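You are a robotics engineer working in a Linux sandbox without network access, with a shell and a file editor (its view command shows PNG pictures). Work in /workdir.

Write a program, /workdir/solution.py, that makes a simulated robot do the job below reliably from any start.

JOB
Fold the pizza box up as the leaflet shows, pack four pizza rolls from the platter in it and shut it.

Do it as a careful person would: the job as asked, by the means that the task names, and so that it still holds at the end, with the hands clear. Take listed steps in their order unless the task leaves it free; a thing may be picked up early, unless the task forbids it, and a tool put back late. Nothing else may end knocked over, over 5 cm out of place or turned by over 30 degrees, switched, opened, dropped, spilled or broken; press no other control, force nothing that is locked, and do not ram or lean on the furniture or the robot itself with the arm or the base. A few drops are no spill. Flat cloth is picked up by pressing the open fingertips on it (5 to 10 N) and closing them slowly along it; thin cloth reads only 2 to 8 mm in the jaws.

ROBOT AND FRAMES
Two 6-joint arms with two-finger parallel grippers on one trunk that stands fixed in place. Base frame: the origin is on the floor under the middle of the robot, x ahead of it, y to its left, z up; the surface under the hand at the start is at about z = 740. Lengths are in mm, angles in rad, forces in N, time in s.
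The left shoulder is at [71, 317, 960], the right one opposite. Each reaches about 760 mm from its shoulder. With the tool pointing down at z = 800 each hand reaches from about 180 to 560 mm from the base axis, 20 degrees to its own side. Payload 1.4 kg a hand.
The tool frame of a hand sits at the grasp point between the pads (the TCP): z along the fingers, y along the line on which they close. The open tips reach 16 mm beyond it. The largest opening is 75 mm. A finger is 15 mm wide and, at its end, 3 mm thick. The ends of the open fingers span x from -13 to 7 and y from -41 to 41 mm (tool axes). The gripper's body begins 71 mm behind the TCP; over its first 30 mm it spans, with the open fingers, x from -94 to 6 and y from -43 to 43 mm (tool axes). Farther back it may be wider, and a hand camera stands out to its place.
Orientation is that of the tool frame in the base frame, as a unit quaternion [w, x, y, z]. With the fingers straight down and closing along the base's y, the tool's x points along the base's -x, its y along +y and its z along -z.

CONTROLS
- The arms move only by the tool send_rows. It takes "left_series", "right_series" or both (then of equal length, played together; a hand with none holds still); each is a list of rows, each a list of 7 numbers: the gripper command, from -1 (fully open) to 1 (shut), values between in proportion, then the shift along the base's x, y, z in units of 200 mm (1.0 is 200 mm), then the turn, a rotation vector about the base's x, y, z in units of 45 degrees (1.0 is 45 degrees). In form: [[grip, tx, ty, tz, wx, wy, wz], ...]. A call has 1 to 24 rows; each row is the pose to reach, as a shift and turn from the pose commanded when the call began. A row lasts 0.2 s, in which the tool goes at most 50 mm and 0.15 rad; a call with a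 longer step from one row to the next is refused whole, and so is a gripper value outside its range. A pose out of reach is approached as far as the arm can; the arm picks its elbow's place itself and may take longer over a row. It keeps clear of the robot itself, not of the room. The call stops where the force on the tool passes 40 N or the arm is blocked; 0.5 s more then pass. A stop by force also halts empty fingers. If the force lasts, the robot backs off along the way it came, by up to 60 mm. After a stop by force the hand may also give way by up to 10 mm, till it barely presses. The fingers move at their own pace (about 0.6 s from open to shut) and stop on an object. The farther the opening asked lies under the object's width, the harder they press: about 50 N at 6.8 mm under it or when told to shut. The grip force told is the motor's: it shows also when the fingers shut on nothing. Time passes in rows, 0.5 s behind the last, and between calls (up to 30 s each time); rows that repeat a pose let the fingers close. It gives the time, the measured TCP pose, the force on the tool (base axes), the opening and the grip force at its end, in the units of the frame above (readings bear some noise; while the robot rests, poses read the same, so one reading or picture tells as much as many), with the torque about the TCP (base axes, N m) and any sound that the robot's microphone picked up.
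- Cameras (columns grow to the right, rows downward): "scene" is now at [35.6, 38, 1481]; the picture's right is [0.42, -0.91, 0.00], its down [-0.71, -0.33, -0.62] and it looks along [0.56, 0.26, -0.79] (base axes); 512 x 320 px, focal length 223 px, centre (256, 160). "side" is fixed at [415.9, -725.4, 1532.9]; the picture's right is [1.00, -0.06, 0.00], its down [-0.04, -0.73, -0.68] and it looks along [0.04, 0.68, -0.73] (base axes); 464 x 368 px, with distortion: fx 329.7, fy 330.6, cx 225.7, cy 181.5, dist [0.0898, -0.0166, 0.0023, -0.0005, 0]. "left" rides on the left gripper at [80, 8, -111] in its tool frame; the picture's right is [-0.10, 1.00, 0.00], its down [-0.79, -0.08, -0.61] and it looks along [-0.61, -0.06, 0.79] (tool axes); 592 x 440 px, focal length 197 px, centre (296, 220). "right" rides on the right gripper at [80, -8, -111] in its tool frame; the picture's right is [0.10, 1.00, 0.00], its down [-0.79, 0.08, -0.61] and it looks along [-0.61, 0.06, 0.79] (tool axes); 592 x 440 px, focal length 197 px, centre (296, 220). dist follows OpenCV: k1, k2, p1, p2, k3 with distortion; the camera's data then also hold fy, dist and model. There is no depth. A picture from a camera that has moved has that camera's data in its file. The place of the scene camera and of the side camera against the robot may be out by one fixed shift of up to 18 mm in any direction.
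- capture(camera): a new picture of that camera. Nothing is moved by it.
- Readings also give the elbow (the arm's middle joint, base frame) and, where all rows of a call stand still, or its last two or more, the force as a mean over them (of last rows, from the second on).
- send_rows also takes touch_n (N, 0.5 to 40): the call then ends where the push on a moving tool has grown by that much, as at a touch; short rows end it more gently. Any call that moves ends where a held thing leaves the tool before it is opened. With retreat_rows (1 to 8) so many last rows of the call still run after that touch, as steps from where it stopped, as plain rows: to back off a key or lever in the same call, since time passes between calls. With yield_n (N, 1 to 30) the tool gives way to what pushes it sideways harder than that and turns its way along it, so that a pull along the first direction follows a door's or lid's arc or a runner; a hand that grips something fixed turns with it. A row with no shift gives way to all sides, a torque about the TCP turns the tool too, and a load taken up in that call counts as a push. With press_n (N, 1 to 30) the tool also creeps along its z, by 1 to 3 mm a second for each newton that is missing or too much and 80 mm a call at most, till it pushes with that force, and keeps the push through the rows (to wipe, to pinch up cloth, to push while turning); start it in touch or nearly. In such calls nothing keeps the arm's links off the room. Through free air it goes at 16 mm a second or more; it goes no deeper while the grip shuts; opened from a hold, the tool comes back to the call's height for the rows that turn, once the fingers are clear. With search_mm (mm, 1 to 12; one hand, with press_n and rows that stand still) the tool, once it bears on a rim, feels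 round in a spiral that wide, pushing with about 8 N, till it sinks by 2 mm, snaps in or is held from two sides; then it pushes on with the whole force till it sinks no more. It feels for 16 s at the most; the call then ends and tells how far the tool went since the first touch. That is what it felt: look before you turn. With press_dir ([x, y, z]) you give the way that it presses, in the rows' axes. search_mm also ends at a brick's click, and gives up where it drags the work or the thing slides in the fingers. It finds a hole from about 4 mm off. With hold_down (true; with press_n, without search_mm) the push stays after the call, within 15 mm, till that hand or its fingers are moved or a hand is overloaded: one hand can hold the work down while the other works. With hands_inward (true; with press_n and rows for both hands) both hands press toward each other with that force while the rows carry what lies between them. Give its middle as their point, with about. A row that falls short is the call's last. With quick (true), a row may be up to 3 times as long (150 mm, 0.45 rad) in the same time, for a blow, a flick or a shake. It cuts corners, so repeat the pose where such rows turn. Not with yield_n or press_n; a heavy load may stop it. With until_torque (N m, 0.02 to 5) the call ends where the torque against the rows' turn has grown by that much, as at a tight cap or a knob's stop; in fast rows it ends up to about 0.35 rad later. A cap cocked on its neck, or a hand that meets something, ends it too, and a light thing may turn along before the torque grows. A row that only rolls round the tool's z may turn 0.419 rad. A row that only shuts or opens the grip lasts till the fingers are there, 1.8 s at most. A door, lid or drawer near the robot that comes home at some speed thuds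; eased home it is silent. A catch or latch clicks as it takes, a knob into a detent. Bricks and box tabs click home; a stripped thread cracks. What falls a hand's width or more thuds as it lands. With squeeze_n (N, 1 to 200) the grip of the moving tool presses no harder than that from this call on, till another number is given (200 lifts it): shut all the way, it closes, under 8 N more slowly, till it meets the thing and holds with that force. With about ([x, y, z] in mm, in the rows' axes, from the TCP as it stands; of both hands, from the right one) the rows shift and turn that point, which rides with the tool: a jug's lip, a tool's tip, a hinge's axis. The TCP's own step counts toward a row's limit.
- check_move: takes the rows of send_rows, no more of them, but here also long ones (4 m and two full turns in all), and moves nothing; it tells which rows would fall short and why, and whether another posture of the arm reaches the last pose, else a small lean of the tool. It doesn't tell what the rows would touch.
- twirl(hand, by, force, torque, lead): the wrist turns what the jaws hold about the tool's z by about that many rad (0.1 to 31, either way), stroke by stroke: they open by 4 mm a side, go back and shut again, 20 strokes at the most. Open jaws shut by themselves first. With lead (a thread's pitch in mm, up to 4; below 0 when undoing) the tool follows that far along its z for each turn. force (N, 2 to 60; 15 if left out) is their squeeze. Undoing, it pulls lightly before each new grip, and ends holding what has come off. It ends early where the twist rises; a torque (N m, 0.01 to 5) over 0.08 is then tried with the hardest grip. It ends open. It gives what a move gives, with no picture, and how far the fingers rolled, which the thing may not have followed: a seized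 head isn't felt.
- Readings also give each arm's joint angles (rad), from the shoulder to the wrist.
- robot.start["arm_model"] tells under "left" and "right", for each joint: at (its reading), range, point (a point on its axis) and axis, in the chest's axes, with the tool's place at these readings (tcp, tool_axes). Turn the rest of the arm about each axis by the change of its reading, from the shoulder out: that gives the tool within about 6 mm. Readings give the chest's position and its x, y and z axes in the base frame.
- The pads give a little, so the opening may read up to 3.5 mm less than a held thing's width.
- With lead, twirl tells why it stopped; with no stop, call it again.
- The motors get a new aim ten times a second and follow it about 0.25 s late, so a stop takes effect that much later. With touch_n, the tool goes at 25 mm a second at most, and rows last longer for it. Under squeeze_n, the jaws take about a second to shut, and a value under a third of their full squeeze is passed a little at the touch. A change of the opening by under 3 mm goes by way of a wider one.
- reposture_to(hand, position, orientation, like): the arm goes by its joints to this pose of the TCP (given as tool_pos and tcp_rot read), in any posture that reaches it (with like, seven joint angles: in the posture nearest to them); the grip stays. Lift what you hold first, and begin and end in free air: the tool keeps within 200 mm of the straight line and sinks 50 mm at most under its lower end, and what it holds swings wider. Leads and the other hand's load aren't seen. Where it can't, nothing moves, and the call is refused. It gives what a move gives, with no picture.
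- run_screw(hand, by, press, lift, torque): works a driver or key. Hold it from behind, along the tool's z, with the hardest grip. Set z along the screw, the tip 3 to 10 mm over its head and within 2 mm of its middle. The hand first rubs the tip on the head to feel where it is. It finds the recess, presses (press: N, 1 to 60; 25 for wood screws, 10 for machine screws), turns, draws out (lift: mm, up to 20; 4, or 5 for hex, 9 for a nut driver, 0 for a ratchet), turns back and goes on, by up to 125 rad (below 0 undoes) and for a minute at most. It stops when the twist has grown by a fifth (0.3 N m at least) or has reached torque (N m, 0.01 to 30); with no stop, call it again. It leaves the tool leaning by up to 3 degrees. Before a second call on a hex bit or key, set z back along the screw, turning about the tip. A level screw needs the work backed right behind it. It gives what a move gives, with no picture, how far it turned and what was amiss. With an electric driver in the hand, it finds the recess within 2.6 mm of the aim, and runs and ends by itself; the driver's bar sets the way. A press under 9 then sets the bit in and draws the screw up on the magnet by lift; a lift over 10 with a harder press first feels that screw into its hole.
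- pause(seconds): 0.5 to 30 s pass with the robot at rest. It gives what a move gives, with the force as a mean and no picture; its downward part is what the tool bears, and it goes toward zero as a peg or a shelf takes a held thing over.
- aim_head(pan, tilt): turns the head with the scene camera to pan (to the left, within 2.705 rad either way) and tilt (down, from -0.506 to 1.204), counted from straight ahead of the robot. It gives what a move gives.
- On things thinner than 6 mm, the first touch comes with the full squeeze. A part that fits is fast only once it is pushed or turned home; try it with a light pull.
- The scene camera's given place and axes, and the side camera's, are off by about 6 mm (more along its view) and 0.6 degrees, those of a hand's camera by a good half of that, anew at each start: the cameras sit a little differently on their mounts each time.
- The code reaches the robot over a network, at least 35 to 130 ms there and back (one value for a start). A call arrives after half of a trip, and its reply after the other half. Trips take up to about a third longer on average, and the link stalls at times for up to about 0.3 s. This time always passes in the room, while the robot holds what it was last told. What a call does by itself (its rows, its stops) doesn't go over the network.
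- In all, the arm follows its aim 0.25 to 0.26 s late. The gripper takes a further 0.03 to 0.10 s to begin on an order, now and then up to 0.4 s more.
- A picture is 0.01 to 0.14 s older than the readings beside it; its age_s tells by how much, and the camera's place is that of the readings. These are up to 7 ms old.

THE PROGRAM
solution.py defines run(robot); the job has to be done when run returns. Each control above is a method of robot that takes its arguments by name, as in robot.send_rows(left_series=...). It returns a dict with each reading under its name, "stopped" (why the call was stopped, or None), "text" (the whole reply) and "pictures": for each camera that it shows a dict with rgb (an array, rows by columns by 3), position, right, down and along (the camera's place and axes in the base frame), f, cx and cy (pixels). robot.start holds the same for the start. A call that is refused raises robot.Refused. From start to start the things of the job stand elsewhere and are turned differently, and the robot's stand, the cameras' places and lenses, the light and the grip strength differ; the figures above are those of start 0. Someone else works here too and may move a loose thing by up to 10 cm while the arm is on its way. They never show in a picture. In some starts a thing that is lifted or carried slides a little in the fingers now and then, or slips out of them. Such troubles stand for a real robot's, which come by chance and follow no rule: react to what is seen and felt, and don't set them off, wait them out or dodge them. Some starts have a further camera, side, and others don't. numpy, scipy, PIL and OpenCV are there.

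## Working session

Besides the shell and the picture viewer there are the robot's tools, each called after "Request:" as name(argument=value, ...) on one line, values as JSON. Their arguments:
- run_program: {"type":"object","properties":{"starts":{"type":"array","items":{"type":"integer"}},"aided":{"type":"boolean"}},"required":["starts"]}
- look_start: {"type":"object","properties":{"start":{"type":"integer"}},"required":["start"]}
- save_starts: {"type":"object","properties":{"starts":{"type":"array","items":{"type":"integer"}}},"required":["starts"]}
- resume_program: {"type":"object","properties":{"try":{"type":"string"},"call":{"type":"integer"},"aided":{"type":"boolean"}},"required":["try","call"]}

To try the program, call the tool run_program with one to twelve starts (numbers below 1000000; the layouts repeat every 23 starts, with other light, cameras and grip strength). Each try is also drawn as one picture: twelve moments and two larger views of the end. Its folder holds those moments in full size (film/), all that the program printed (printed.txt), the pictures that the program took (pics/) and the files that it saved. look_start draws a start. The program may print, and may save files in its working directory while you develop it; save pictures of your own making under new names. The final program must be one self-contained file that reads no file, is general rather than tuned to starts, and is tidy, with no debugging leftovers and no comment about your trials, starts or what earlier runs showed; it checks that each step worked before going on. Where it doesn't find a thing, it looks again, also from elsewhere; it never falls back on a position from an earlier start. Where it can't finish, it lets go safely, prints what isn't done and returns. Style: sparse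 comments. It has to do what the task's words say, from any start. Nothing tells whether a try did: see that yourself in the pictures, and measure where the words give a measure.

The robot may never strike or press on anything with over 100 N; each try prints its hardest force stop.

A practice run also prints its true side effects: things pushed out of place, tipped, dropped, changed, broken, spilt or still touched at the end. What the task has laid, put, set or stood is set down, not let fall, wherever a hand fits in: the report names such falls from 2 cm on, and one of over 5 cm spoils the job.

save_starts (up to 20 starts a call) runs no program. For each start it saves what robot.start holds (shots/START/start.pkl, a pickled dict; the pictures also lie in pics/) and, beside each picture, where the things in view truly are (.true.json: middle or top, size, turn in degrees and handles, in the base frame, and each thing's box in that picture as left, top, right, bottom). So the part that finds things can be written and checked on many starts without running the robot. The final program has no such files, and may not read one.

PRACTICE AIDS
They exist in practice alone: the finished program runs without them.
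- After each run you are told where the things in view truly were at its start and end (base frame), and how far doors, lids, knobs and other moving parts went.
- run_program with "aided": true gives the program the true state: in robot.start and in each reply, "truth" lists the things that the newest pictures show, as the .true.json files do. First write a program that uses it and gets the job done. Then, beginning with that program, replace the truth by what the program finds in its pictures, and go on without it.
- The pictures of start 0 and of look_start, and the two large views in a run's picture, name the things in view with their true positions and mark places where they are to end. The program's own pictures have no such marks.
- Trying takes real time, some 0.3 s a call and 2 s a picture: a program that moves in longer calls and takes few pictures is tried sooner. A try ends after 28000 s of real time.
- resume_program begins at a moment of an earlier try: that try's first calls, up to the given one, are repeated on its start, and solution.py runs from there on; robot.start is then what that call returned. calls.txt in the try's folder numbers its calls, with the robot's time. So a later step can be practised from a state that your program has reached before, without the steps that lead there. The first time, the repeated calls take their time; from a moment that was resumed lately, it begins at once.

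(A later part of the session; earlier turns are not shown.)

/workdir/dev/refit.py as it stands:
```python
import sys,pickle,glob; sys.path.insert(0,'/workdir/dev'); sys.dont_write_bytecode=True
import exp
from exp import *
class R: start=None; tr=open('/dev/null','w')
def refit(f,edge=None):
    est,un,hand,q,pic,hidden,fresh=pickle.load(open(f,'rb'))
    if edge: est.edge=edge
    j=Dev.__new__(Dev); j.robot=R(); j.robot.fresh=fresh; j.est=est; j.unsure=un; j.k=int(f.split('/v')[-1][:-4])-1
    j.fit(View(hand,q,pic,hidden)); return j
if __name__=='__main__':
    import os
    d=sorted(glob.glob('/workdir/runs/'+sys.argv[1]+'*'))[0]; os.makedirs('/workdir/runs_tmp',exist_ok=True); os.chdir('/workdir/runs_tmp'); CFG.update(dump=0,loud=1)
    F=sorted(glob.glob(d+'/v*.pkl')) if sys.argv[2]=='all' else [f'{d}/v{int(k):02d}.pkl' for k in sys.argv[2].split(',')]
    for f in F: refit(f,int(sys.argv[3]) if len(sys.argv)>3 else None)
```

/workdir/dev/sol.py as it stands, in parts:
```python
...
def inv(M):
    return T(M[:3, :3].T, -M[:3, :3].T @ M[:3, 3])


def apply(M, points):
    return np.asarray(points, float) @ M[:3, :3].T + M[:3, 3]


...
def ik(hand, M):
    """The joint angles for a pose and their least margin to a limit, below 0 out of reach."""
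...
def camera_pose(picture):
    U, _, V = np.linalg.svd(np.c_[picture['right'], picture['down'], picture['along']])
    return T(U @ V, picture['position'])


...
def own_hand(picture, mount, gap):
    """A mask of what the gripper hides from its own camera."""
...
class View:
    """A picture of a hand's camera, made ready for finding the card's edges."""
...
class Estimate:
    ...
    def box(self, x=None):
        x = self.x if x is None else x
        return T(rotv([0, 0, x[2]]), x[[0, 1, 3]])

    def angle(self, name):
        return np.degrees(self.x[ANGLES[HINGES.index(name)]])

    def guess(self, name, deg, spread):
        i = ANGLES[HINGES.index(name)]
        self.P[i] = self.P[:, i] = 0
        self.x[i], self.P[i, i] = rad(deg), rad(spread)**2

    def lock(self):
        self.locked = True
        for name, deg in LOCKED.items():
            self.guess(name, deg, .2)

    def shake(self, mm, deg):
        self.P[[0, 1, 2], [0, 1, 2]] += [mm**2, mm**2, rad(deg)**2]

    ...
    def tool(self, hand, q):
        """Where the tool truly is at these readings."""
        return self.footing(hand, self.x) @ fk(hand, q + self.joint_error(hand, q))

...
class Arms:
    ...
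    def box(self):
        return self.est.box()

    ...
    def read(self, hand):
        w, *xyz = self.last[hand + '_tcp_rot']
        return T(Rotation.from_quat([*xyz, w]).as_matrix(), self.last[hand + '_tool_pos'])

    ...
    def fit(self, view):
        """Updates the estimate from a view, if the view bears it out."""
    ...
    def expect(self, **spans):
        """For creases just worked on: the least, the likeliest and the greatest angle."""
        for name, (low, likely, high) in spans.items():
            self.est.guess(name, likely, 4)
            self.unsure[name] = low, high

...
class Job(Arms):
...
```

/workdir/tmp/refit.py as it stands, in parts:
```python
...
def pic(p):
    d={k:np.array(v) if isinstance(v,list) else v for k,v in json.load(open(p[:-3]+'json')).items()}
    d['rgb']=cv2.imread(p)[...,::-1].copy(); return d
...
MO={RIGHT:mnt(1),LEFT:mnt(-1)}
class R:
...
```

```bash
cd /workdir && ls runs | sed 's/_start.*//' | uniq -c | tail -22 | tr '\n' ';'; echo; grep -l "MARK shut" runs/*/out.txt | tail -30 | tr '\n' ' '; echo; grep -h "MARK pack\|MARK shut" $(grep -l "MARK shut" runs/*/out.txt | tail -24) | cut -c1-200 | tail -30
```

```text
      1 065;      2 066;      1 067;      1 068;      1 069;      6 070;      1 071;      1 072;      5 073;      8 074;     12 075;      8 076;     12 077;      8 078;     12 079;     12 080;      7 081;     12 082;      4 083;      5 084;     12 085;     12 086;
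runs/072_start26/out.txt runs/074_start47/out.txt runs/074_start51/out.txt runs/074_start53/out.txt runs/074_start54/out.txt runs/074_start61/out.txt runs/075_start57/out.txt runs/075_start62/out.txt runs/075_start67/out.txt runs/077_start69/out.txt runs/077_start73/out.txt runs/077_start75/out.txt runs/077_start79/out.txt runs/077_start81/out.txt runs/077_start82/out.txt runs/077_start83/out.txt runs/077_start86/out.txt runs/077_start87/out.txt runs/077_start89/out.txt runs/077_start90/out.txt runs/077_start91/out.txt 
MARK pack 619 t967 box[ 355 -162  741],0,0 BW=22 FW=90 IW=99 fBE=87 fFE=90 fW=86 fS=89 FL=54 nBE=87 nFE=90 nW=93 nS=89 WT=80
MARK shut 732 t1132 box[ 355 -162  741],0,0 BW=22 FW=90 IW=99 fBE=87 fFE=90 fW=86 fS=89 FL=54 nBE=87 nFE=90 nW=93 nS=89 WT=80
MARK pack 381 t635 box[ 367 -163  741],0,0 BW=26 FW=90 IW=100 fBE=87 fFE=90 fW=85 fS=89 FL=54 nBE=87 nFE=90 nW=92 nS=89 WT=80
MARK shut 546 t880 box[ 367 -163  741],0,0 BW=26 FW=90 IW=100 fBE=87 fFE=90 fW=85 fS=89 FL=54 nBE=87 nFE=90 nW=92 nS=89 WT=80
MARK pack 401 t698 box[ 381 -162  741],-1,0 BW=21 FW=90 IW=98 fBE=87 fFE=90 fW=86 fS=89 FL=55 nBE=87 nFE=90 nW=93 nS=89 WT=81
MARK shut 579 t970 box[ 381 -162  741],-1,0 BW=21 FW=90 IW=98 fBE=87 fFE=90 fW=86 fS=89 FL=55 nBE=87 nFE=90 nW=93 nS=89 WT=81
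MARK pack 451 t775 box[ 384 -113  741],2,0 BW=27 FW=90 IW=99 fBE=87 fFE=90 fW=86 fS=89 FL=55 nBE=88 nFE=90 nW=93 nS=89 WT=80
MARK shut 553 t925 box[ 384 -113  741],2,0 BW=27 FW=90 IW=99 fBE=87 fFE=90 fW=86 fS=89 FL=55 nBE=88 nFE=90 nW=93 nS=89 WT=80
MARK pack 387 t628 box[ 368 -122  741],-1,0 BW=27 FW=90 IW=99 fBE=87 fFE=90 fW=86 fS=89 FL=55 nBE=88 nFE=90 nW=93 nS=89 WT=80
MARK shut 479 t771 box[ 368 -122  741],-1,0 BW=27 FW=90 IW=99 fBE=87 fFE=90 fW=86 fS=89 FL=55 nBE=88 nFE=90 nW=93 nS=89 WT=80
MARK pack 409 t687 box[ 358 -114  741],0,0 BW=27 FW=90 IW=98 fBE=87 fFE=90 fW=86 fS=89 FL=55 nBE=87 nFE=90 nW=94 nS=89 WT=81
MARK shut 497 t817 box[ 361 -109  741],-2,0 BW=27 FW=90 IW=98 fBE=87 fFE=90 fW=86 fS=89 FL=55 nBE=87 nFE=90 nW=94 nS=89 WT=81
MARK pack 423 t678 box[427 -77 741],1,0 BW=28 FW=90 IW=98 fBE=87 fFE=90 fW=86 fS=89 FL=54 nBE=87 nFE=90 nW=92 nS=89 WT=81
MARK shut 514 t810 box[427 -77 741],1,0 BW=28 FW=90 IW=98 fBE=87 fFE=90 fW=86 fS=89 FL=54 nBE=87 nFE=90 nW=92 nS=89 WT=81
MARK pack 480 t772 box[ 360 -110  741],0,0 BW=27 FW=90 IW=99 fBE=87 fFE=90 fW=86 fS=89 FL=54 nBE=87 nFE=90 nW=94 nS=89 WT=80
MARK shut 593 t950 box[ 360 -110  741],0,0 BW=27 FW=90 IW=99 fBE=87 fFE=90 fW=86 fS=89 FL=54 nBE=87 nFE=90 nW=94 nS=89 WT=80
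MARK pack 465 t717 box[388 -94 741],-1,0 BW=27 FW=90 IW=100 fBE=87 fFE=90 fW=85 fS=89 FL=54 nBE=87 nFE=90 nW=93 nS=89 WT=79
MARK shut 551 t840 box[389 -93 741],-1,0 BW=27 FW=90 IW=100 fBE=87 fFE=90 fW=85 fS=89 FL=54 nBE=87 nFE=90 nW=93 nS=89 WT=79
MARK pack 449 t757 box[ 356 -104  741],1,0 BW=27 FW=90 IW=99 fBE=87 fFE=90 fW=85 fS=90 FL=55 nBE=88 nFE=90 nW=92 nS=89 WT=80
MARK shut 548 t899 box[ 356 -104  741],1,0 BW=27 FW=90 IW=99 fBE=87 fFE=90 fW=85 fS=89 FL=55 nBE=88 nFE=90 nW=92 nS=89 WT=80
MARK pack 436 t714 box[ 377 -120  741],-2,0 BW=26 FW=90 IW=99 fBE=88 fFE=90 fW=85 fS=89 FL=51 nBE=88 nFE=90 nW=91 nS=90 WT=80
MARK shut 524 t852 box[ 377 -121  741],-2,0 BW=26 FW=90 IW=99 fBE=88 fFE=90 fW=85 fS=89 FL=51 nBE=88 nFE=90 nW=91 nS=90 WT=80
MARK pack 425 t704 box[383 -95 741],1,0 BW=27 FW=90 IW=99 fBE=87 fFE=90 fW=85 fS=89 FL=54 nBE=87 nFE=90 nW=94 nS=89 WT=80
MARK shut 670 t1065 box[384 -96 741],1,0 BW=27 FW=90 IW=99 fBE=87 fFE=90 fW=85 fS=89 FL=54 nBE=87 nFE=90 nW=94 nS=89 WT=80
MARK pack 397 t640 box[ 355 -122  741],0,0 BW=26 FW=90 IW=99 fBE=87 fFE=90 fW=85 fS=90 FL=54 nBE=88 nFE=90 nW=93 nS=90 WT=80
MARK shut 511 t821 box[ 355 -122  741],0,0 BW=26 FW=90 IW=99 fBE=87 fFE=90 fW=85 fS=90 FL=54 nBE=88 nFE=90 nW=93 nS=90 WT=80
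MARK pack 457 t731 box[ 380 -110  741],-3,0 BW=26 FW=90 IW=98 fBE=87 fFE=90 fW=85 fS=89 FL=53 nBE=87 nFE=90 nW=92 nS=89 WT=81
MARK shut 552 t864 box[ 381 -110  741],-3,0 BW=26 FW=90 IW=98 fBE=87 fFE=90 fW=85 fS=89 FL=53 nBE=87 nFE=90 nW=92 nS=89 WT=81
MARK pack 415 t670 box[ 375 -109  741],1,0 BW=27 FW=90 IW=100 fBE=88 fFE=90 fW=86 fS=89 FL=54 nBE=87 nFE=90 nW=92 nS=89 WT=79
MARK shut 506 t810 box[ 375 -109  741],1,0 BW=27 FW=90 IW=100 fBE=88 fFE=90 fW=86 fS=89 FL=54 nBE=87 nFE=90 nW=92 nS=89 WT=79
```

```bash
cd /workdir; for r in 077_start82 077_start90; do echo == $r; awk '/swing_lid/' runs/$r/trace.txt | cut -c1-175 | sed 's/<swing_lid<shut//; s/follow:[0-9]*<//' | head -48; done; grep -l "swing_lid" runs/*/trace.txt | xargs grep -l "swing_lid.*LID=" | tail -12; cat dev/x_front.py | head -30; ls dev
```

```text
== 077_start82
552 t842.8 travel:963 r7 [-345.9    9.6   79. ] g0.0/46 F[3. 2. 2.] box[389 -93 741],-1,0 BW=27 IW=100 fBE=87 fW=85 fS=89 FL=54 nBE=87 nW=93 nS=89 
553 t847.6 travel:963<approach<swing_lid l21 [125.1  -0.6  70.7] g0.0/43 F[ 0. -0.  0.] box[389 -93 741],-1,0 FW=90 IW=100 fFE=90 fW=85 fS=89 FL=54 nFE=90 nW=93 WT=79 
554 capture {'camera': 'left'} look:1098<approach<swing_lid 
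  look 73 l look:1098<approach<swing_lid [157, 164, 165] n187 s0.81 hand[-2.6 -0.4 -0.3] box[-1.8 -8.   1.1] fW:89/85 
555 t849.1 exact:890 l2 [102.3  -1.2  41.5] g0.0/43 F[ 1. -2.  2.] box[389 -97 741],-1,0 FW=90 IW=99 fFE=90 fS=89 FL=54 nFE=90 nW=93 nS=89 WT=80 
556 t849.9 exact:890 l1 [101.9  -1.   36.9] g0.0/43 F[3. 5. 3.] box[389 -98 741],-1,0 FW=90 IW=99 fFE=90 fS=89 FL=54 nFE=90 nW=93 nS=89 WT=80 
557 t850.9 swing_lid:1882<shut r2 [-304.1   -7.5   38.1] g0.0/46 F[-0.  0.  1.] box[389 -98 741],-1,0 FW=90 IW=99 fFE=90 fW=85 fS=89 FL=54 nFE=90 nW=93 WT=80 
558 t852.6 push<swing_lid r6 [-280.1   -6.9   96.9] g0.0/46 F[-2. -2. -1.] box[389 -98 741],-1,0 FW=90 IW=99 fFE=90 fW=85 fS=89 FL=54 nFE=90 nW=93 WT=80 
559 t853.4 push<swing_lid r1 [-277.9   -5.9  103.1] g0.0/46 F[-1. -2. -0.] box[389 -98 741],-1,0 FW=90 IW=99 fFE=90 fW=85 fS=89 FL=54 nFE=90 nW=93 WT=80 
560 t855.0 push<swing_lid r5 [-244.5   -5.3  146.1] g0.0/46 F[-1. -3. -0.] box[389 -98 741],-1,0 FW=90 IW=99 fFE=90 fW=85 LID=2 FL=54 nFE=90 nW=93 nS=89 WT=80 
561 t856.9 push<swing_lid r5 [-195.4   -4.1  174.5] g0.0/46 F[ 2.  5. -1.] box[389 -98 741],-1,0 FW=90 IW=99 fFE=90 fW=85 LID=4 FL=54 nFE=90 nW=93 nS=89 WT=80 
562 t858.4 push<swing_lid r5 [-143.5   -7.2  183.6] g0.0/46 F[-1. -2.  1.] box[389 -98 741],-1,0 FW=90 IW=99 fFE=90 fW=85 LID=7 FL=54 nFE=90 nW=93 nS=89 WT=80 
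563 t860.1 push<swing_lid r5 [-95.1  -6.5 177.5] g0.0/46 F[-1. -7.  1.] box[389 -98 741],-1,0 FW=90 IW=99 fFE=90 fW=85 LID=8 FL=54 nFE=90 nW=93 nS=89 WT=80 
564 t861.2 push<swing_lid r3 [-68.8  -6.1 174.4] g0.0/46 F[-2. -2.  2.] box[389 -98 741],-1,0 FW=90 IW=99 fFE=90 fW=85 LID=12 FL=54 nFE=90 nW=93 nS=89 WT=80 
565 t862.2 push<swing_lid r2 [-48.1  -5.7 167.1] g0.0/46 F[-2. -5.  2.] box[389 -98 741],-1,0 FW=90 IW=99 fFE=90 fW=85 LID=22 FL=54 nFE=90 nW=93 nS=89 WT=80 
566 t863.2 push<swing_lid r2 [-30.5  -5.7 157.5] g0.0/46 F[-3.  1.  3.] box[389 -98 741],-1,0 FW=90 IW=99 fFE=90 fW=85 LID=32 FL=54 nFE=90 nW=93 nS=89 WT=80 
567 t864.1 push<swing_lid r2 [-10.8  -5.6 143.1] g0.0/46 F[-2.  0.  1.] box[389 -98 741],-1,0 FW=90 IW=99 fFE=90 fW=85 LID=43 FL=54 nFE=90 nW=93 nS=89 WT=80 
568 t865.1 push<swing_lid r2 [  1.5  -4.9 127.9] g0.0/45 F[-1.  1.  2.] box[389 -98 741],-1,0 FW=90 IW=99 fFE=90 fW=86 LID=52 FL=54 nFE=90 nW=93 nS=89 WT=80 
569 t866.1 push<swing_lid r2 [ 10.   -5.1 114.7] g0.0/46 F[-1.  0.  1.] box[389 -98 741],-1,0 FW=90 IW=99 fFE=90 fW=87 fS=89 LID=59 FL=54 nFE=90 nW=93 WT=80 
570 t867.0 push<swing_lid r2 [ 15.8  -5.  103.5] g0.0/45 F[-2.  1.  1.] box[389 -98 741],-1,0 FW=90 IW=99 fFE=90 fW=87 fS=89 LID=65 FL=54 nFE=90 nW=93 WT=80 
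571 t868.4 swing_lid:1885<shut l4 [123.5   2.5  74.6] g0.0/44 F[ 3.  4. -1.] box[389 -98 741],-1,0 FW=90 IW=99 fFE=90 fW=87 fS=89 LID=65 FL=54 nFE=90 nW=93 WT=80 
572 t869.1 push<swing_lid r1 [19.5 -5.4 92.7] g0.0/46 F[-2.  3.  1.] box[389 -98 741],-1,0 FW=90 IW=99 fFE=90 fW=87 fS=89 LID=71 FL=54 nFE=90 nW=93 WT=80 
573 t869.9 exact:890 l1 [117.1   1.9  75.9] g0.0/43 F[1. 2. 0.] box[389 -98 741],-1,0 FW=90 IW=99 fFE=90 fW=87 fS=89 LID=71 FL=54 nFE=90 nW=93 WT=80 
574 t870.7 exact:890 l1 [117.7   0.4  74.4] g0.0/43 F[2. 3. 0.] box[389 -98 741],-1,0 FW=90 IW=99 fFE=90 fW=87 fS=89 LID=71 FL=54 nFE=90 nW=93 WT=80 
575 t871.4 exact:890 l1 [118.   -0.6  75.1] g0.0/42 F[ 0.  1. -1.] box[389 -98 741],-1,0 FW=90 IW=99 fFE=90 fW=87 fS=89 LID=71 FL=54 nFE=90 nW=93 WT=80 
576 t872.2 tuck<swing_lid l1 [112.   -5.4  76.6] g0.0/43 F[2. 3. 0.] box[389 -98 741],-1,0 FW=90 IW=99 fFE=90 fW=87 fS=89 LID=71 FL=54 nFE=90 nW=93 WT=80 
577 t873.0 tuck<swing_lid l1 [111.3  -4.7  75.7] g0.0/43 F[-2. -4.  1.] box[389 -98 741],-1,0 FW=90 IW=99 fFE=90 fW=87 fS=89 LID=71 FL=55 nFE=90 nW=93 WT=80 
578 t873.9 tuck<swing_lid l2 [103.8  -3.2  66.7] g0.0/43 F[2. 2. 1.] box[388 -99 741],-1,0 FW=90 IW=99 fFE=90 fW=87 fS=89 LID=71 FL=70 nFE=90 nW=93 WT=80 
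579 t874.7 tuck<swing_lid l1 [102.9  -2.8  67. ] g0.0/43 F[ 3.  0. -0.] box[388 -99 741],-1,0 FW=90 IW=99 fFE=90 fW=87 fS=89 LID=72 FL=70 nFE=90 nW=93 WT=80 
580 t875.7 tuck<swing_lid l2 [92.2 -2.1 60.2] g0.0/43 F[ 5.  2. -0.] box[388 -99 741],-1,0 FW=90 IW=99 fFE=90 fW=87 fS=89 LID=72 FL=87 nFE=90 nW=93 WT=80 
581 t876.4 tuck<swing_lid l1 [91.2 -2.2 60.5] g0.0/43 F[ 1. -6. -2.] box[388 -99 741],-1,0 FW=90 IW=99 fFE=90 fW=87 fS=89 LID=72 FL=88 nFE=90 nW=93 WT=80 
582 t877.4 tuck<swing_lid l2 [80.8 -1.6 57. ] g0.0/43 F[ 3. -1.  0.] box[388 -99 741],-1,0 FW=90 IW=99 fFE=90 fW=87 fS=89 LID=72 FL=103 nFE=90 nW=93 WT=80 
583 t878.1 tuck<swing_lid l1 [78.9 -1.8 56.9] g0.0/43 F[ 4.  2. -2.] box[388 -99 741],-1,0 FW=90 IW=99 fFE=90 fW=87 fS=89 LID=72 FL=106 nFE=90 nW=93 WT=80 
584 t878.9 push<swing_lid r1 [19.7 -4.9 89.8] g0.0/46 F[-4.  2.  5.] box[388 -99 741],-1,0 FW=90 IW=99 fFE=90 fW=87 fS=89 LID=72 FL=108 nFE=90 nW=93 WT=80 
585 t879.7 push<swing_lid r1 [21.5 -4.9 85.6] g0.0/46 F[-4.  2.  7.] box[388 -99 741],-1,0 FW=90 IW=99 fFE=90 fW=87 fS=89 LID=74 FL=108 nFE=90 nW=93 WT=80 
586 t880.4 push<swing_lid r1 [22.2 -5.4 74.5] g0.0/46 F[-4.  4.  4.] box[388 -99 741],-1,0 FW=90 IW=99 fFE=90 fW=87 fS=89 LID=82 FL=106 nFE=90 nW=93 WT=80 
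587 t881.2 tuck<swing_lid l1 [78.9  0.2 55.7] g0.0/43 F[-1. -3. -1.] box[ 388 -107  741],0,0 FW=90 IW=99 fFE=90 fW=87 fS=89 LID=84 FL=91 nFE=90 nW=93 WT=80 
588 t882.0 tuck<swing_lid l1 [79.3 -2.2 61.9] g0.0/44 F[-4. -5. -2.] box[ 388 -107  741],0,0 FW=90 IW=99 fFE=90 fW=87 fS=89 LID=84 FL=91 nFE=90 nW=93 WT=80 
589 t882.7 push<swing_lid r1 [26.7 -7.1 63.9] g0.0/46 F[-5.  4.  2.] box[ 388 -107  741],-1,0 FW=90 IW=99 fFE=90 fW=88 fS=89 LID=89 FL=90 nFE=90 nW=93 WT=80 
590 t883.8 swing_lid:1896<shut l2 [116.4  -0.3  84.9] g0.0/43 F[2. 6. 0.] box[ 388 -108  741],-1,0 FW=90 IW=99 fFE=90 fW=88 fS=89 LID=89 FL=90 nFE=90 nW=93 WT=80 
591 t884.5 push<swing_lid r1 [28.3 -7.2 58.4] g0.0/46 F[-3.  2.  2.] box[ 388 -108  741],-1,0 FW=90 IW=99 fFE=90 fW=88 fS=89 LID=91 FL=89 nFE=90 nW=93 WT=80 
592 t885.5 push<swing_lid r1 [29.1 -6.9 52.3] g0.0/46 F[-4.  6.  3.] box[ 388 -108  741],-1,0 FW=90 IW=99 fFE=90 fW=88 fS=89 LID=93 FL=87 nFE=90 nW=93 WT=80 
593 t886.3 push<swing_lid r1 [29.  -7.6 48.8] g0.0/46 F[-1.  0.  6.] box[ 388 -108  741],-1,0 FW=90 IW=99 fFE=90 fW=88 fS=90 LID=93 FL=87 nFE=90 nW=93 WT=80 
594 t887.0 push<swing_lid r1 [29.1 -7.  48.5] g0.0/46 F[-1.  0.  7.] box[ 388 -108  741],-1,0 FW=90 IW=99 fFE=90 fW=88 fS=90 LID=93 FL=87 nFE=90 nW=93 WT=80 
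595 t889.6 swing_lid:1899<shut r10 [ 25.3  -7.5 123.9] g0.0/46 F[ 1. -3. -1.] box[ 388 -108  741],-1,0 FW=90 IW=99 fFE=90 fW=88 fS=90 LID=94 FL=86 nFE=90 nW=93 WT=80 
== 077_start90
553 t867.8 travel:963 r11 [-346.7    7.9   74.6] g0.0/38 F[2. 3. 2.] box[ 381 -110  741],-3,0 BW=26 fBE=87 fW=85 fS=89 FL=53 nBE=87 nW=92 nS=89 
554 t872.6 travel:963<approach<swing_lid l21 [125.4  -1.7  72.7] g0.0/39 F[-2. -5. -1.] box[ 381 -110  741],-3,0 FW=90 IW=98 fFE=90 fW=85 fS=89 FL=53 nFE=90 nW=92 WT=81 
555 capture {'camera': 'left'} look:1098<approach<swing_lid 
  look 73 l look:1098<approach<swing_lid [140, 141, 147] n167 s0.76 hand[-0.8 -0.4 -0.3] box[0.1 0.2 0.1]  
556 t874.0 exact:890 l1 [101.    2.   39.2] g0.0/38 F[2. 3. 1.] box[ 381 -110  741],-3,0 FW=90 IW=98 fFE=90 fS=89 FL=53 nFE=90 nW=92 nS=89 WT=81 
557 t874.7 exact:890 l1 [100.   -2.6  39.7] g0.0/38 F[2. 5. 2.] box[ 381 -110  741],-3,0 FW=90 IW=98 fFE=90 fS=89 FL=53 nFE=90 nW=92 nS=89 WT=81 
558 t875.5 exact:890 l1 [100.7  -2.4  39.7] g0.0/38 F[-3. -5. -1.] box[ 381 -110  741],-3,0 FW=90 IW=98 fFE=90 fS=89 FL=53 nFE=90 nW=92 nS=89 WT=81 
559 t876.3 exact:890 l1 [101.6   0.2  37.3] g0.0/39 F[-1. -1.  1.] box[ 381 -110  741],-3,0 FW=90 IW=98 fFE=90 fS=89 FL=53 nFE=90 nW=92 nS=89 WT=81 
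560 t877.3 swing_lid:1882<shut r2 [-306.1  -10.1   34.1] g0.0/37 F[0. 1. 2.] box[ 381 -110  741],-3,0 FW=90 IW=98 fFE=90 fW=85 fS=89 FL=53 nFE=90 nW=92 WT=81 
561 t879.0 push<swing_lid r6 [-281.8   -5.1   91.6] g0.0/38 F[-3. -1. -2.] box[ 381 -110  741],-3,0 FW=90 IW=98 fFE=90 fW=85 fS=89 FL=53 nFE=90 nW=92 WT=81 
562 t879.8 push<swing_lid r1 [-280.5   -4.6   95.2] g0.0/38 F[-2. -1. -1.] box[ 381 -110  741],-3,0 FW=90 IW=98 fFE=90 fW=85 fS=89 FL=53 nFE=90 nW=92 WT=81 
563 t881.4 push<swing_lid r5 [-248.3   -5.5  144.4] g0.0/37 F[-6. -3. -1.] box[ 381 -110  741],-3,0 FW=90 IW=98 fFE=90 fW=85 fS=89 LID=2 FL=53 nFE=90 nW=92 WT=81 
564 t883.0 push<swing_lid r5 [-200.9   -5.4  173. ] g0.0/38 F[-3. -2. -0.] box[ 381 -109  741],-3,0 FW=90 IW=98 fFE=90 fW=85 fS=89 LID=5 FL=53 nFE=90 nW=92 WT=81 
565 t884.7 push<swing_lid r5 [-144.6   -6.1  182.3] g0.0/38 F[-2. -3.  2.] box[ 381 -109  741],-3,0 FW=90 IW=98 fFE=90 fW=85 fS=89 LID=8 FL=53 nFE=90 nW=92 WT=81 
566 t886.3 push<swing_lid r5 [-93.9  -4.2 178.7] g0.0/37 F[-1. -1. -0.] box[ 381 -107  741],-3,0 FW=90 IW=98 fFE=90 fW=85 fS=89 LID=8 FL=53 nFE=90 nW=92 WT=81 
567 t887.5 push<swing_lid r3 [-69.5  -4.9 173.3] g0.0/37 F[-1. -1.  0.] box[ 381 -105  741],-3,0 FW=90 IW=98 fFE=90 fW=85 fS=89 LID=12 FL=53 nFE=90 nW=92 WT=81 
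568 t888.4 push<swing_lid r2 [-49.2  -4.6 167.1] g0.0/38 F[-3.  1.  0.] box[ 381 -105  741],-3,0 FW=90 IW=98 fFE=90 fW=85 fS=89 LID=21 FL=53 nFE=90 nW=92 WT=81 
569 t889.4 push<swing_lid r2 [-28.6  -3.9 156.7] g0.0/38 F[-1. -4.  1.] box[ 381 -105  741],-3,0 FW=90 IW=98 fFE=90 fW=85 fS=89 LID=32 FL=53 nFE=90 nW=92 WT=81 
570 t890.4 push<swing_lid r2 [-12.3  -4.8 142.5] g0.0/37 F[-2.  3.  1.] box[ 381 -105  741],-3,0 FW=90 IW=98 fFE=90 fW=85 fS=89 LID=42 FL=53 nFE=90 nW=92 WT=81 
571 t891.3 push<swing_lid r2 [  1.1  -5.5 127. ] g0.0/37 F[-0.  0.  2.] box[ 381 -105  741],-3,0 FW=90 IW=98 fFE=90 fW=86 fS=89 LID=51 FL=53 nFE=90 nW=92 WT=81 
572 t892.3 push<swing_lid r2 [  8.6  -5.7 116.2] g0.0/38 F[-1.  1.  2.] box[ 381 -105  741],-3,0 FW=90 IW=98 fFE=90 fW=86 fS=89 LID=57 FL=53 nFE=90 nW=92 WT=81 
573 t893.3 push<swing_lid r2 [ 15.3  -5.6 104.2] g0.0/38 F[-3.  3.  1.] box[ 381 -105  741],-3,0 FW=90 IW=98 fFE=90 fW=87 fS=89 LID=64 FL=53 nFE=90 nW=92 WT=81 
574 t894.6 swing_lid:1885<shut l4 [127.1  -1.9  76.2] g0.0/39 F[-1. -4. -1.] box[ 381 -105  741],-3,0 FW=90 IW=98 fFE=90 fW=87 fS=89 LID=64 FL=53 nFE=90 nW=92 WT=81 
575 t895.6 push<swing_lid r2 [20.1 -5.9 92.5] g0.0/37 F[-2.  2.  2.] box[ 381 -105  741],-3,0 FW=90 IW=98 fFE=90 fW=87 fS=89 LID=70 FL=53 nFE=90 nW=92 WT=81 
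576 t896.4 exact:890 l1 [120.5  -1.1  76.4] g0.0/39 F[ 1.  3. -0.] box[ 381 -105  741],-3,0 FW=90 IW=98 fFE=90 fW=87 fS=89 LID=70 FL=53 nFE=90 nW=92 WT=81 
577 t897.2 exact:890 l1 [119.1  -0.7  75.2] g0.0/39 F[ 2.  2. -0.] box[ 381 -105  741],-3,0 FW=90 IW=98 fFE=90 fW=87 fS=89 LID=70 FL=53 nFE=90 nW=92 WT=81 
578 t897.9 tuck<swing_lid l1 [108.9   1.4  70.6] g0.0/38 F[-1. -4.  0.] box[ 381 -105  741],-3,0 FW=90 IW=98 fFE=90 fW=87 fS=89 LID=70 FL=54 nFE=90 nW=92 WT=81 
579 t898.7 tuck<swing_lid l1 [109.7   1.   71.2] g0.0/38 F[-2. -6. -0.] box[ 381 -105  741],-3,0 FW=90 IW=98 fFE=90 fW=87 fS=89 LID=70 FL=54 nFE=90 nW=92 WT=81 
580 t899.7 tuck<swing_lid l2 [104.    1.7  64.5] g0.0/39 F[5. 9. 1.] box[ 381 -105  741],-3,0 FW=90 IW=98 fFE=90 fW=87 fS=89 LID=70 FL=65 nFE=90 nW=92 WT=81 
581 t900.4 tuck<swing_lid l1 [101.4   1.9  63.1] g0.0/38 F[ 4.  2. -2.] box[ 381 -105  741],-3,0 FW=90 IW=98 fFE=90 fW=87 fS=89 LID=70 FL=69 nFE=90 nW=92 WT=81 
582 t901.4 tuck<swing_lid l2 [92.4  1.9 57.3] g0.0/39 F[ 5.  2. -1.] box[ 381 -105  741],-3,0 FW=90 IW=98 fFE=90 fW=87 fS=89 LID=70 FL=84 nFE=90 nW=92 WT=81 
583 t902.2 tuck<swing_lid l1 [91.4  2.3 57.1] g0.0/39 F[ 9.  7. -1.] box[ 381 -105  741],-3,0 FW=90 IW=98 fFE=90 fW=87 fS=89 LID=70 FL=86 nFE=90 nW=92 WT=81 
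584 t903.2 tuck<swing_lid l2 [78.1  2.  53.4] g0.0/38 F[ 4.  2. -2.] box[ 381 -105  741],-3,0 FW=90 IW=98 fFE=90 fW=87 fS=89 LID=70 FL=105 nFE=90 nW=92 WT=81 
585 t903.9 tuck<swing_lid l1 [76.4  1.7 53.9] g0.0/39 F[ 3. -2. -3.] box[ 381 -105  741],-3,0 FW=90 IW=98 fFE=90 fW=87 fS=89 LID=70 FL=108 nFE=90 nW=92 WT=81 
586 t904.7 push<swing_lid r1 [20.2 -5.8 91.4] g0.0/37 F[-6.  7.  6.] box[ 381 -105  741],-3,0 FW=90 IW=98 fFE=90 fW=87 fS=89 LID=70 FL=108 nFE=90 nW=92 WT=81 
587 t905.5 push<swing_lid r1 [20.4 -6.1 90.2] g0.0/38 F[-4.  4.  7.] box[ 382 -105  741],-3,0 FW=90 IW=98 fFE=90 fW=87 fS=89 LID=71 FL=108 nFE=90 nW=92 WT=81 
588 t906.3 push<swing_lid r1 [22.1 -7.  81.9] g0.0/38 F[-6.  2. 10.] box[ 382 -106  741],-3,0 FW=90 IW=98 fFE=90 fW=87 fS=89 LID=76 FL=108 nFE=90 nW=92 WT=81 
589 t907.1 push<swing_lid r1 [22.2 -7.1 82.2] g0.0/38 F[-5.  2.  6.] box[ 382 -106  741],-3,0 FW=90 IW=98 fFE=90 fW=87 fS=89 LID=76 FL=108 nFE=90 nW=92 WT=81 
590 t907.9 tuck<swing_lid l1 [78.   1.8 53.7] g0.0/38 F[-3. -8. -3.] box[ 382 -106  741],-3,0 FW=90 IW=98 fFE=90 fW=87 fS=89 LID=76 FL=109 nFE=90 nW=92 WT=81 
591 t908.6 tuck<swing_lid l1 [79.1  2.1 55.5] g0.0/38 F[ 0. -2. -3.] box[ 382 -106  741],-3,0 FW=90 IW=98 fFE=90 fW=87 fS=89 LID=76 FL=108 nFE=90 nW=92 WT=81 
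592 t909.4 push<swing_lid r1 [25.9 -8.4 71.4] g0.0/38 F[-4.  1.  6.] box[ 383 -106  741],-3,0 FW=90 IW=98 fFE=90 fW=87 fS=89 LID=80 FL=107 nFE=90 nW=92 WT=81 
593 t910.2 push<swing_lid r1 [25.3 -8.4 69.9] g0.0/38 F[-2. -1.  5.] box[ 383 -106  741],-3,0 FW=90 IW=98 fFE=90 fW=87 fS=89 LID=82 FL=106 nFE=90 nW=92 WT=81 
594 t911.2 swing_lid:1896<shut l2 [114.9  -1.2  82.3] g0.0/39 F[-3. -3. -0.] box[ 383 -106  741],-3,0 FW=90 IW=98 fFE=90 fW=87 fS=89 LID=82 FL=94 nFE=90 nW=92 WT=81 
595 t911.9 push<swing_lid r1 [27.9 -7.4 55.6] g0.0/37 F[ 0. -2.  3.] box[ 382 -106  741],-3,0 FW=90 IW=98 fFE=90 fW=88 fS=89 LID=89 FL=90 nFE=90 nW=92 WT=81 
596 t912.7 push<swing_lid r1 [28.1 -5.8 55.8] g0.0/38 F[ 0. -3.  0.] box[ 382 -106  741],-3,0 FW=90 IW=98 fFE=90 fW=88 fS=89 LID=90 FL=90 nFE=90 nW=92 WT=81 
597 t913.5 push<swing_lid r1 [28.1 -5.6 54.2] g0.0/38 F[-3.  2.  2.] box[ 382 -106  741],-3,0 FW=90 IW=98 fFE=90 fW=88 fS=89 LID=90 FL=90 nFE=90 nW=92 WT=81 
598 t914.2 push<swing_lid r1 [27.5 -6.1 51.3] g0.0/37 F[0. 0. 3.] box[ 382 -106  741],-3,0 FW=90 IW=98 fFE=90 fW=88 fS=89 LID=91 FL=89 nFE=90 nW=92 WT=81 
599 t915.0 push<swing_lid r1 [27.6 -5.8 46.9] g0.0/38 F[-0. -1.  5.] box[ 382 -106  741],-3,0 FW=90 IW=98 fFE=90 fW=88 fS=89 LID=93 FL=87 nFE=90 nW=92 WT=81 
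runs/075_start67/trace.txt
runs/077_start69/trace.txt
runs/077_start73/trace.txt
runs/077_start75/trace.txt
runs/077_start79/trace.txt
runs/077_start81/trace.txt
runs/077_start82/trace.txt
runs/077_start83/trace.txt
runs/077_start86/trace.txt
runs/077_start89/trace.txt
runs/077_start90/trace.txt
runs/077_start91/trace.txt
s.find()
V=int(s.est.x[0])%3
print('variant',V)
seat=Dev.seat; n=[0]
def fake(s,seat=seat,n=n,V=V):
    n[0]+=1
    if n[0]>1: return seat(s)
    if V==0:
        s.stay(LEFT, 2, 12); s.stay(LEFT, 2, 0, squeeze_n=30); s.wait(4)
        s.to(LEFT, raised(s.at(LEFT),5), 0)
    M=s.at(LEFT); s.to(LEFT, M, 60); s.to(LEFT, raised(M,65), squeeze_n=200)
    return False
Dev.seat=fake
for name,step in s.steps()[1:]:
    if not s.attempt(name,step): break
s.release()
bot.py
bot2.py
bot3.py
cal2.py
cal3.py
cal4.py
calfit.py
cfg
cfg.json
core.py
dry.py
ed.py
est.py
exp.py
g.py
job.py
kin.py
mk
mont.py
o
refit.py
rep.py
s
sol.py
sq
v.py
vis0.py
world.py
x_front.py
x_pinch.py
x_roll.py
```

```bash
cd /workdir && python3 - <<'E'
import cv2,numpy as np,glob
def c(n,f,box):
    i=cv2.imread(glob.glob(f'runs/086_start{n}/{f}')[0])
    if 'left' in f or 'right' in f: i=i[::-1,::-1]
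    x0,y0,x1,y1=box
    i=cv2.resize(i[y0:y1,x0:x1],(530,400),interpolation=cv2.INTER_CUBIC)
    return np.uint8(255*(i/255.)**.7)
L=[c(132,'pics/650_right.png',(390,210,570,345)),c(132,'pics/652_right.png',(392,200,592,400)),c(132,'pics/661_right.png',(290,150,500,340)),
c(132,'pics/666_left.png',(310,190,560,400)),c(132,'film/11*',(290,190,430,295)),c(132,'film/10*',(290,170,430,290))]
cv2.imwrite('tmp/m.png',np.vstack([np.hstack(L[i:i+3]) for i in (0,3)]))
E
python3 - <<'E'
L=open('/workdir/runs/086_start132/calls.txt').read().split('\n')
k=[i for i,l in enumerate(L) if 'aim_head' in l]; print([L[i] for i in k]); print(';'.join(l.replace(' s send_rows','') for l in L[k[-5]:k[-3]+1]))
E
```

```text
['3 10.0 s aim_head', '14 28.6 s aim_head', '436 689.0 s aim_head', '459 720.6 s aim_head', '468 734.6 s aim_head', '490 765.5 s aim_head', '513 797.3 s aim_head', '537 829.9 s aim_head', '608 921.5 s aim_head', '634 978.3 s aim_head', '636 981.5 s aim_head', '638 985.2 s aim_head']
537 829.9 s aim_head;538 829.9 s capture;539 834.2;540 834.2 s capture;541 835.2;542 836.0;543 836.9;544 837.7;545 839.2;546 839.9;547 840.9;548 842.3;549 842.3 s capture;550 846.8;551 849.7;552 854.7;553 854.7 s capture;554 856.1;555 856.8;556 857.6;557 858.6;558 860.5;559 861.3;560 862.9;561 864.4;562 866.0;563 867.6;564 868.7;565 869.7;566 870.6;567 871.6;568 872.7;569 873.6;570 874.7;571 876.1;572 876.8;573 877.6;574 878.3;575 879.1;576 879.9;577 880.6;578 881.4;579 882.1;580 883.1;581 883.9;582 884.8;583 885.6;584 886.4;585 887.1;586 887.9;587 888.6;588 889.4;589 890.1;590 890.9;591 891.7;592 892.6;593 893.4;594 894.2;595 894.9;596 895.7;597 896.5;598 899.0;599 902.6 s pause;600 907.8;601 909.2;602 909.3 s capture;603 911.0;604 911.0 s capture;605 912.7;606 916.7;607 920.5;608 921.5 s aim_head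;609 921.6 s capture;610 930.0;611 933.8;612 933.8 s capture;613 940.0;614 943.9;615 946.5;616 951.5;617 951.6 s capture;618 954.0;619 954.9;620 955.7;621 956.4;622 957.4;623 959.2;624 960.5;625 961.9;626 963.3;627 964.0;628 965.0;629 965.8;630 966.7;631 971.9;632 972.9;633 977.3;634 978.3 s aim_head
```

View /workdir/tmp/m.png

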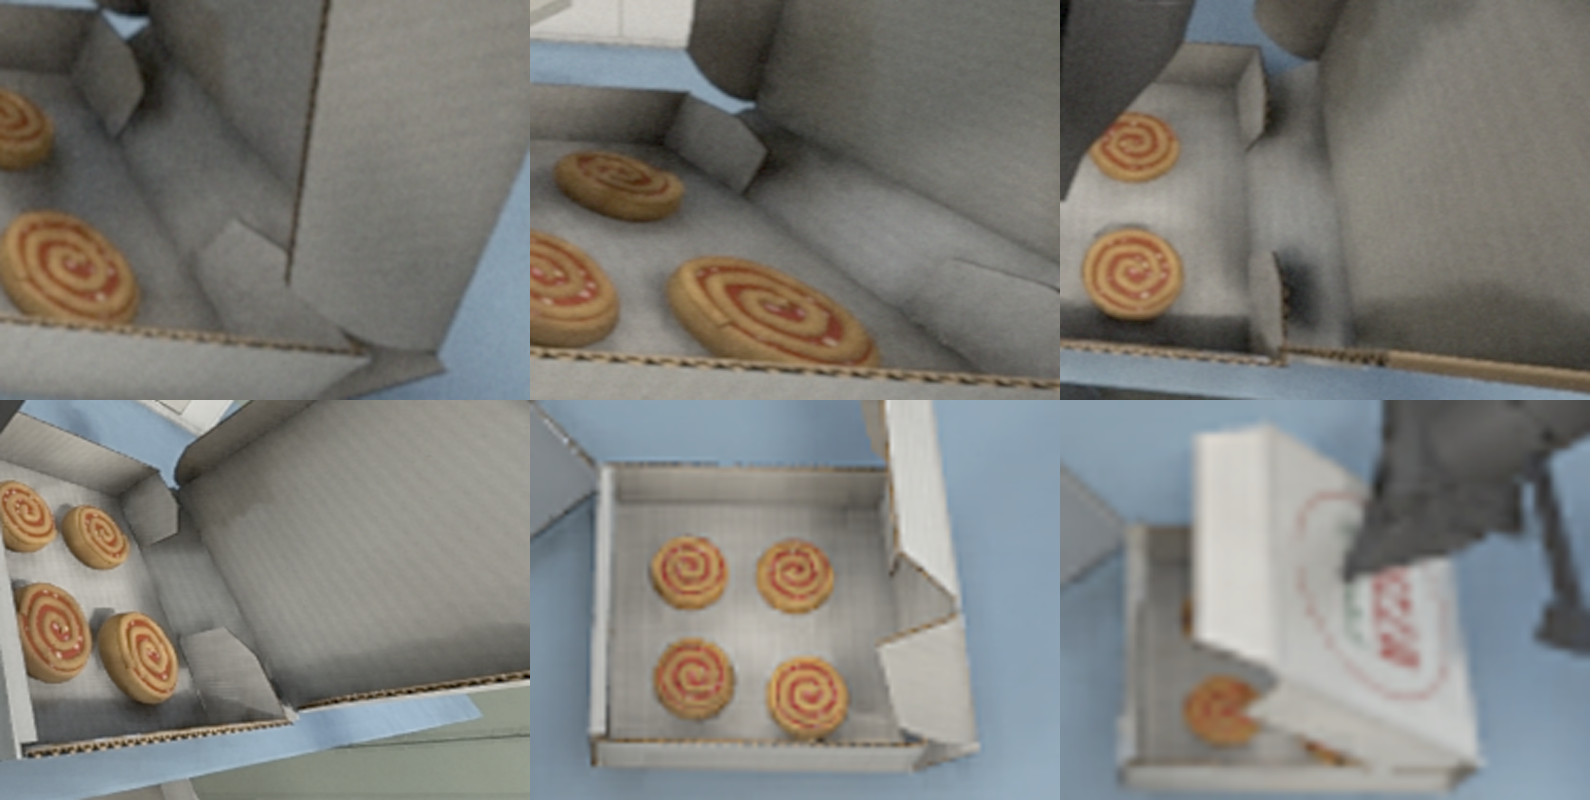

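```bash
cd /workdir && cat > tmp/r132.py <<'E'
import sys; sys.path.insert(0,'/workdir/tmp')
from refit import *
D='/workdir/runs/086_start132/pics/'
j=Job(R(D)); e=j.est; e.edge=280; e.x[:3]=372,-108,np.pi/2; e.lock(); e.eye=dict(MO); e.shake(10,2)
for n,a in dict(nBE=87,fBE=87,nW=93,fW=85,FL=54,BW=27,LID=0).items(): e.guess(n,a,3)
for k,gap in (('457_right',30),('465_right',30),('467_right',30),('480_right',30),('496_left',48),('527_left',48),('549_left',48),('572_left',48),('587_right',30),('596_right',30),('600_left',0),('650_right',0),('652_right',0),('661_right',0),('666_left',0)):
    h=LEFT if 'left' in k else RIGHT
    p=pic(D+k+'.png'); q=ik(h,camera_pose(p)@inv(MO[h]))[0]
    v=View(h,q,p,own_hand(p,MO[h],gap))
    if k[:3] in('457','465','467'): j.est.guess('BW',0,1)
    if k[:3]=='480': j.expect(BW=(0,27,54))
    if k[:3] in('465','480','596','650'): j.est.shake(10,4)
    if k[:3]=='650': j.expect(BW=(30,45,70),LID=(40,55,70))
    ok=j.fit(v); e=j.est
    print(k,int(ok),e.count,round(e.share,2),e.x[:2].round(1),round(np.degrees(e.x[2])-90,1),' '.join(f'{n}={e.angle(n):.0f}' for n in('nBE','fBE','BW','LID','nW','fW','FL')),'tip',apply(inv(e.box())@e.tool(h,q),[0,0,16]).round())
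E
OMP_NUM_THREADS=1 python3 tmp/r132.py; python3 - <<'E'
import cv2,numpy as np,glob
D='/workdir/runs/086_start132/'
L=[]
for f in ('pics/585_scene.png','film/09*','pics/658_scene.png','pics/685_scene.png'):
    i=cv2.resize(cv2.imread(glob.glob(D+f)[0]),(2560,1600),interpolation=cv2.INTER_CUBIC)[760:1180,1000:1800].copy()
    for x in range(0,800,50): cv2.line(i,(x,400),(x,420),(0,255,255)); cv2.putText(i,str(x),(x+2,415),0,.35,(0,255,255))
    L.append(i)
cv2.imwrite('/workdir/tmp/m.png',np.vstack([np.hstack(L[:2]),np.hstack(L[2:])]))
E
```

```text
457_right 1 150 0.85 [ 406.2 -184.9] -4.3 nBE=86 fBE=83 BW=1 LID=0 nW=93 fW=85 FL=54 tip [-46.  94.  64.]
465_right 1 81 0.9 [ 369.2 -183.4] 2.4 nBE=86 fBE=83 BW=0 LID=0 nW=93 fW=85 FL=54 tip [19. 95. 64.]
467_right 1 91 0.66 [ 369.3 -179.2] 3.1 nBE=86 fBE=83 BW=0 LID=0 nW=93 fW=85 FL=54 tip [ 38. -90.  70.]
480_right 0 91 0.66 [ 369.3 -179.2] 3.1 nBE=86 fBE=83 BW=27 LID=0 nW=93 fW=85 FL=54 tip [ 38. -96.  69.]
496_left 1 102 0.69 [ 370.6 -181.6] 1.2 nBE=86 fBE=83 BW=31 LID=1 nW=94 fW=85 FL=54 tip [221. -30.  24.]
527_left 1 153 0.72 [ 381.2 -134.4] -2.3 nBE=86 fBE=82 BW=31 LID=1 nW=94 fW=85 FL=54 tip [165. -12.  38.]
549_left 1 166 0.78 [ 381.3 -133.6] -2.6 nBE=86 fBE=82 BW=30 LID=1 nW=94 fW=85 FL=54 tip [161. -11.  35.]
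572_left 1 142 0.77 [ 382.4 -136.2] -2.8 nBE=86 fBE=82 BW=29 LID=1 nW=95 fW=89 FL=55 tip [165.  -8.  38.]
587_right 1 111 0.7 [ 373.7 -118.3] -1.3 nBE=87 fBE=82 BW=28 LID=2 nW=95 fW=89 FL=55 tip [-53.  91.  67.]
596_right 1 124 0.79 [ 366.5 -104. ] 0.6 nBE=87 fBE=82 BW=28 LID=3 nW=95 fW=89 FL=55 tip [-44.  94.  65.]
600_left 1 213 0.77 [ 358.8 -108.2] -0.2 nBE=87 fBE=82 BW=27 LID=1 nW=95 fW=87 FL=54 tip [121. -12.  66.]
650_right 1 171 0.7 [ 365.6 -102.6] 4.7 nBE=87 fBE=82 BW=60 LID=56 nW=95 fW=88 FL=53 tip [104.  77. 128.]
652_right 1 138 0.57 [ 364.8 -102.1] 4.5 nBE=87 fBE=82 BW=60 LID=56 nW=94 fW=87 FL=70 tip [127.  35. 112.]
661_right 1 111 0.94 [ 366.1 -101.6] 4.6 nBE=87 fBE=82 BW=61 LID=56 nW=95 fW=87 FL=69 tip [-11.  39. 128.]
666_left 1 148 0.6 [ 379.3 -108.5] -1.2 nBE=87 fBE=82 BW=61 LID=57 nW=94 fW=87 FL=69 tip [122.   9.  66.]
```

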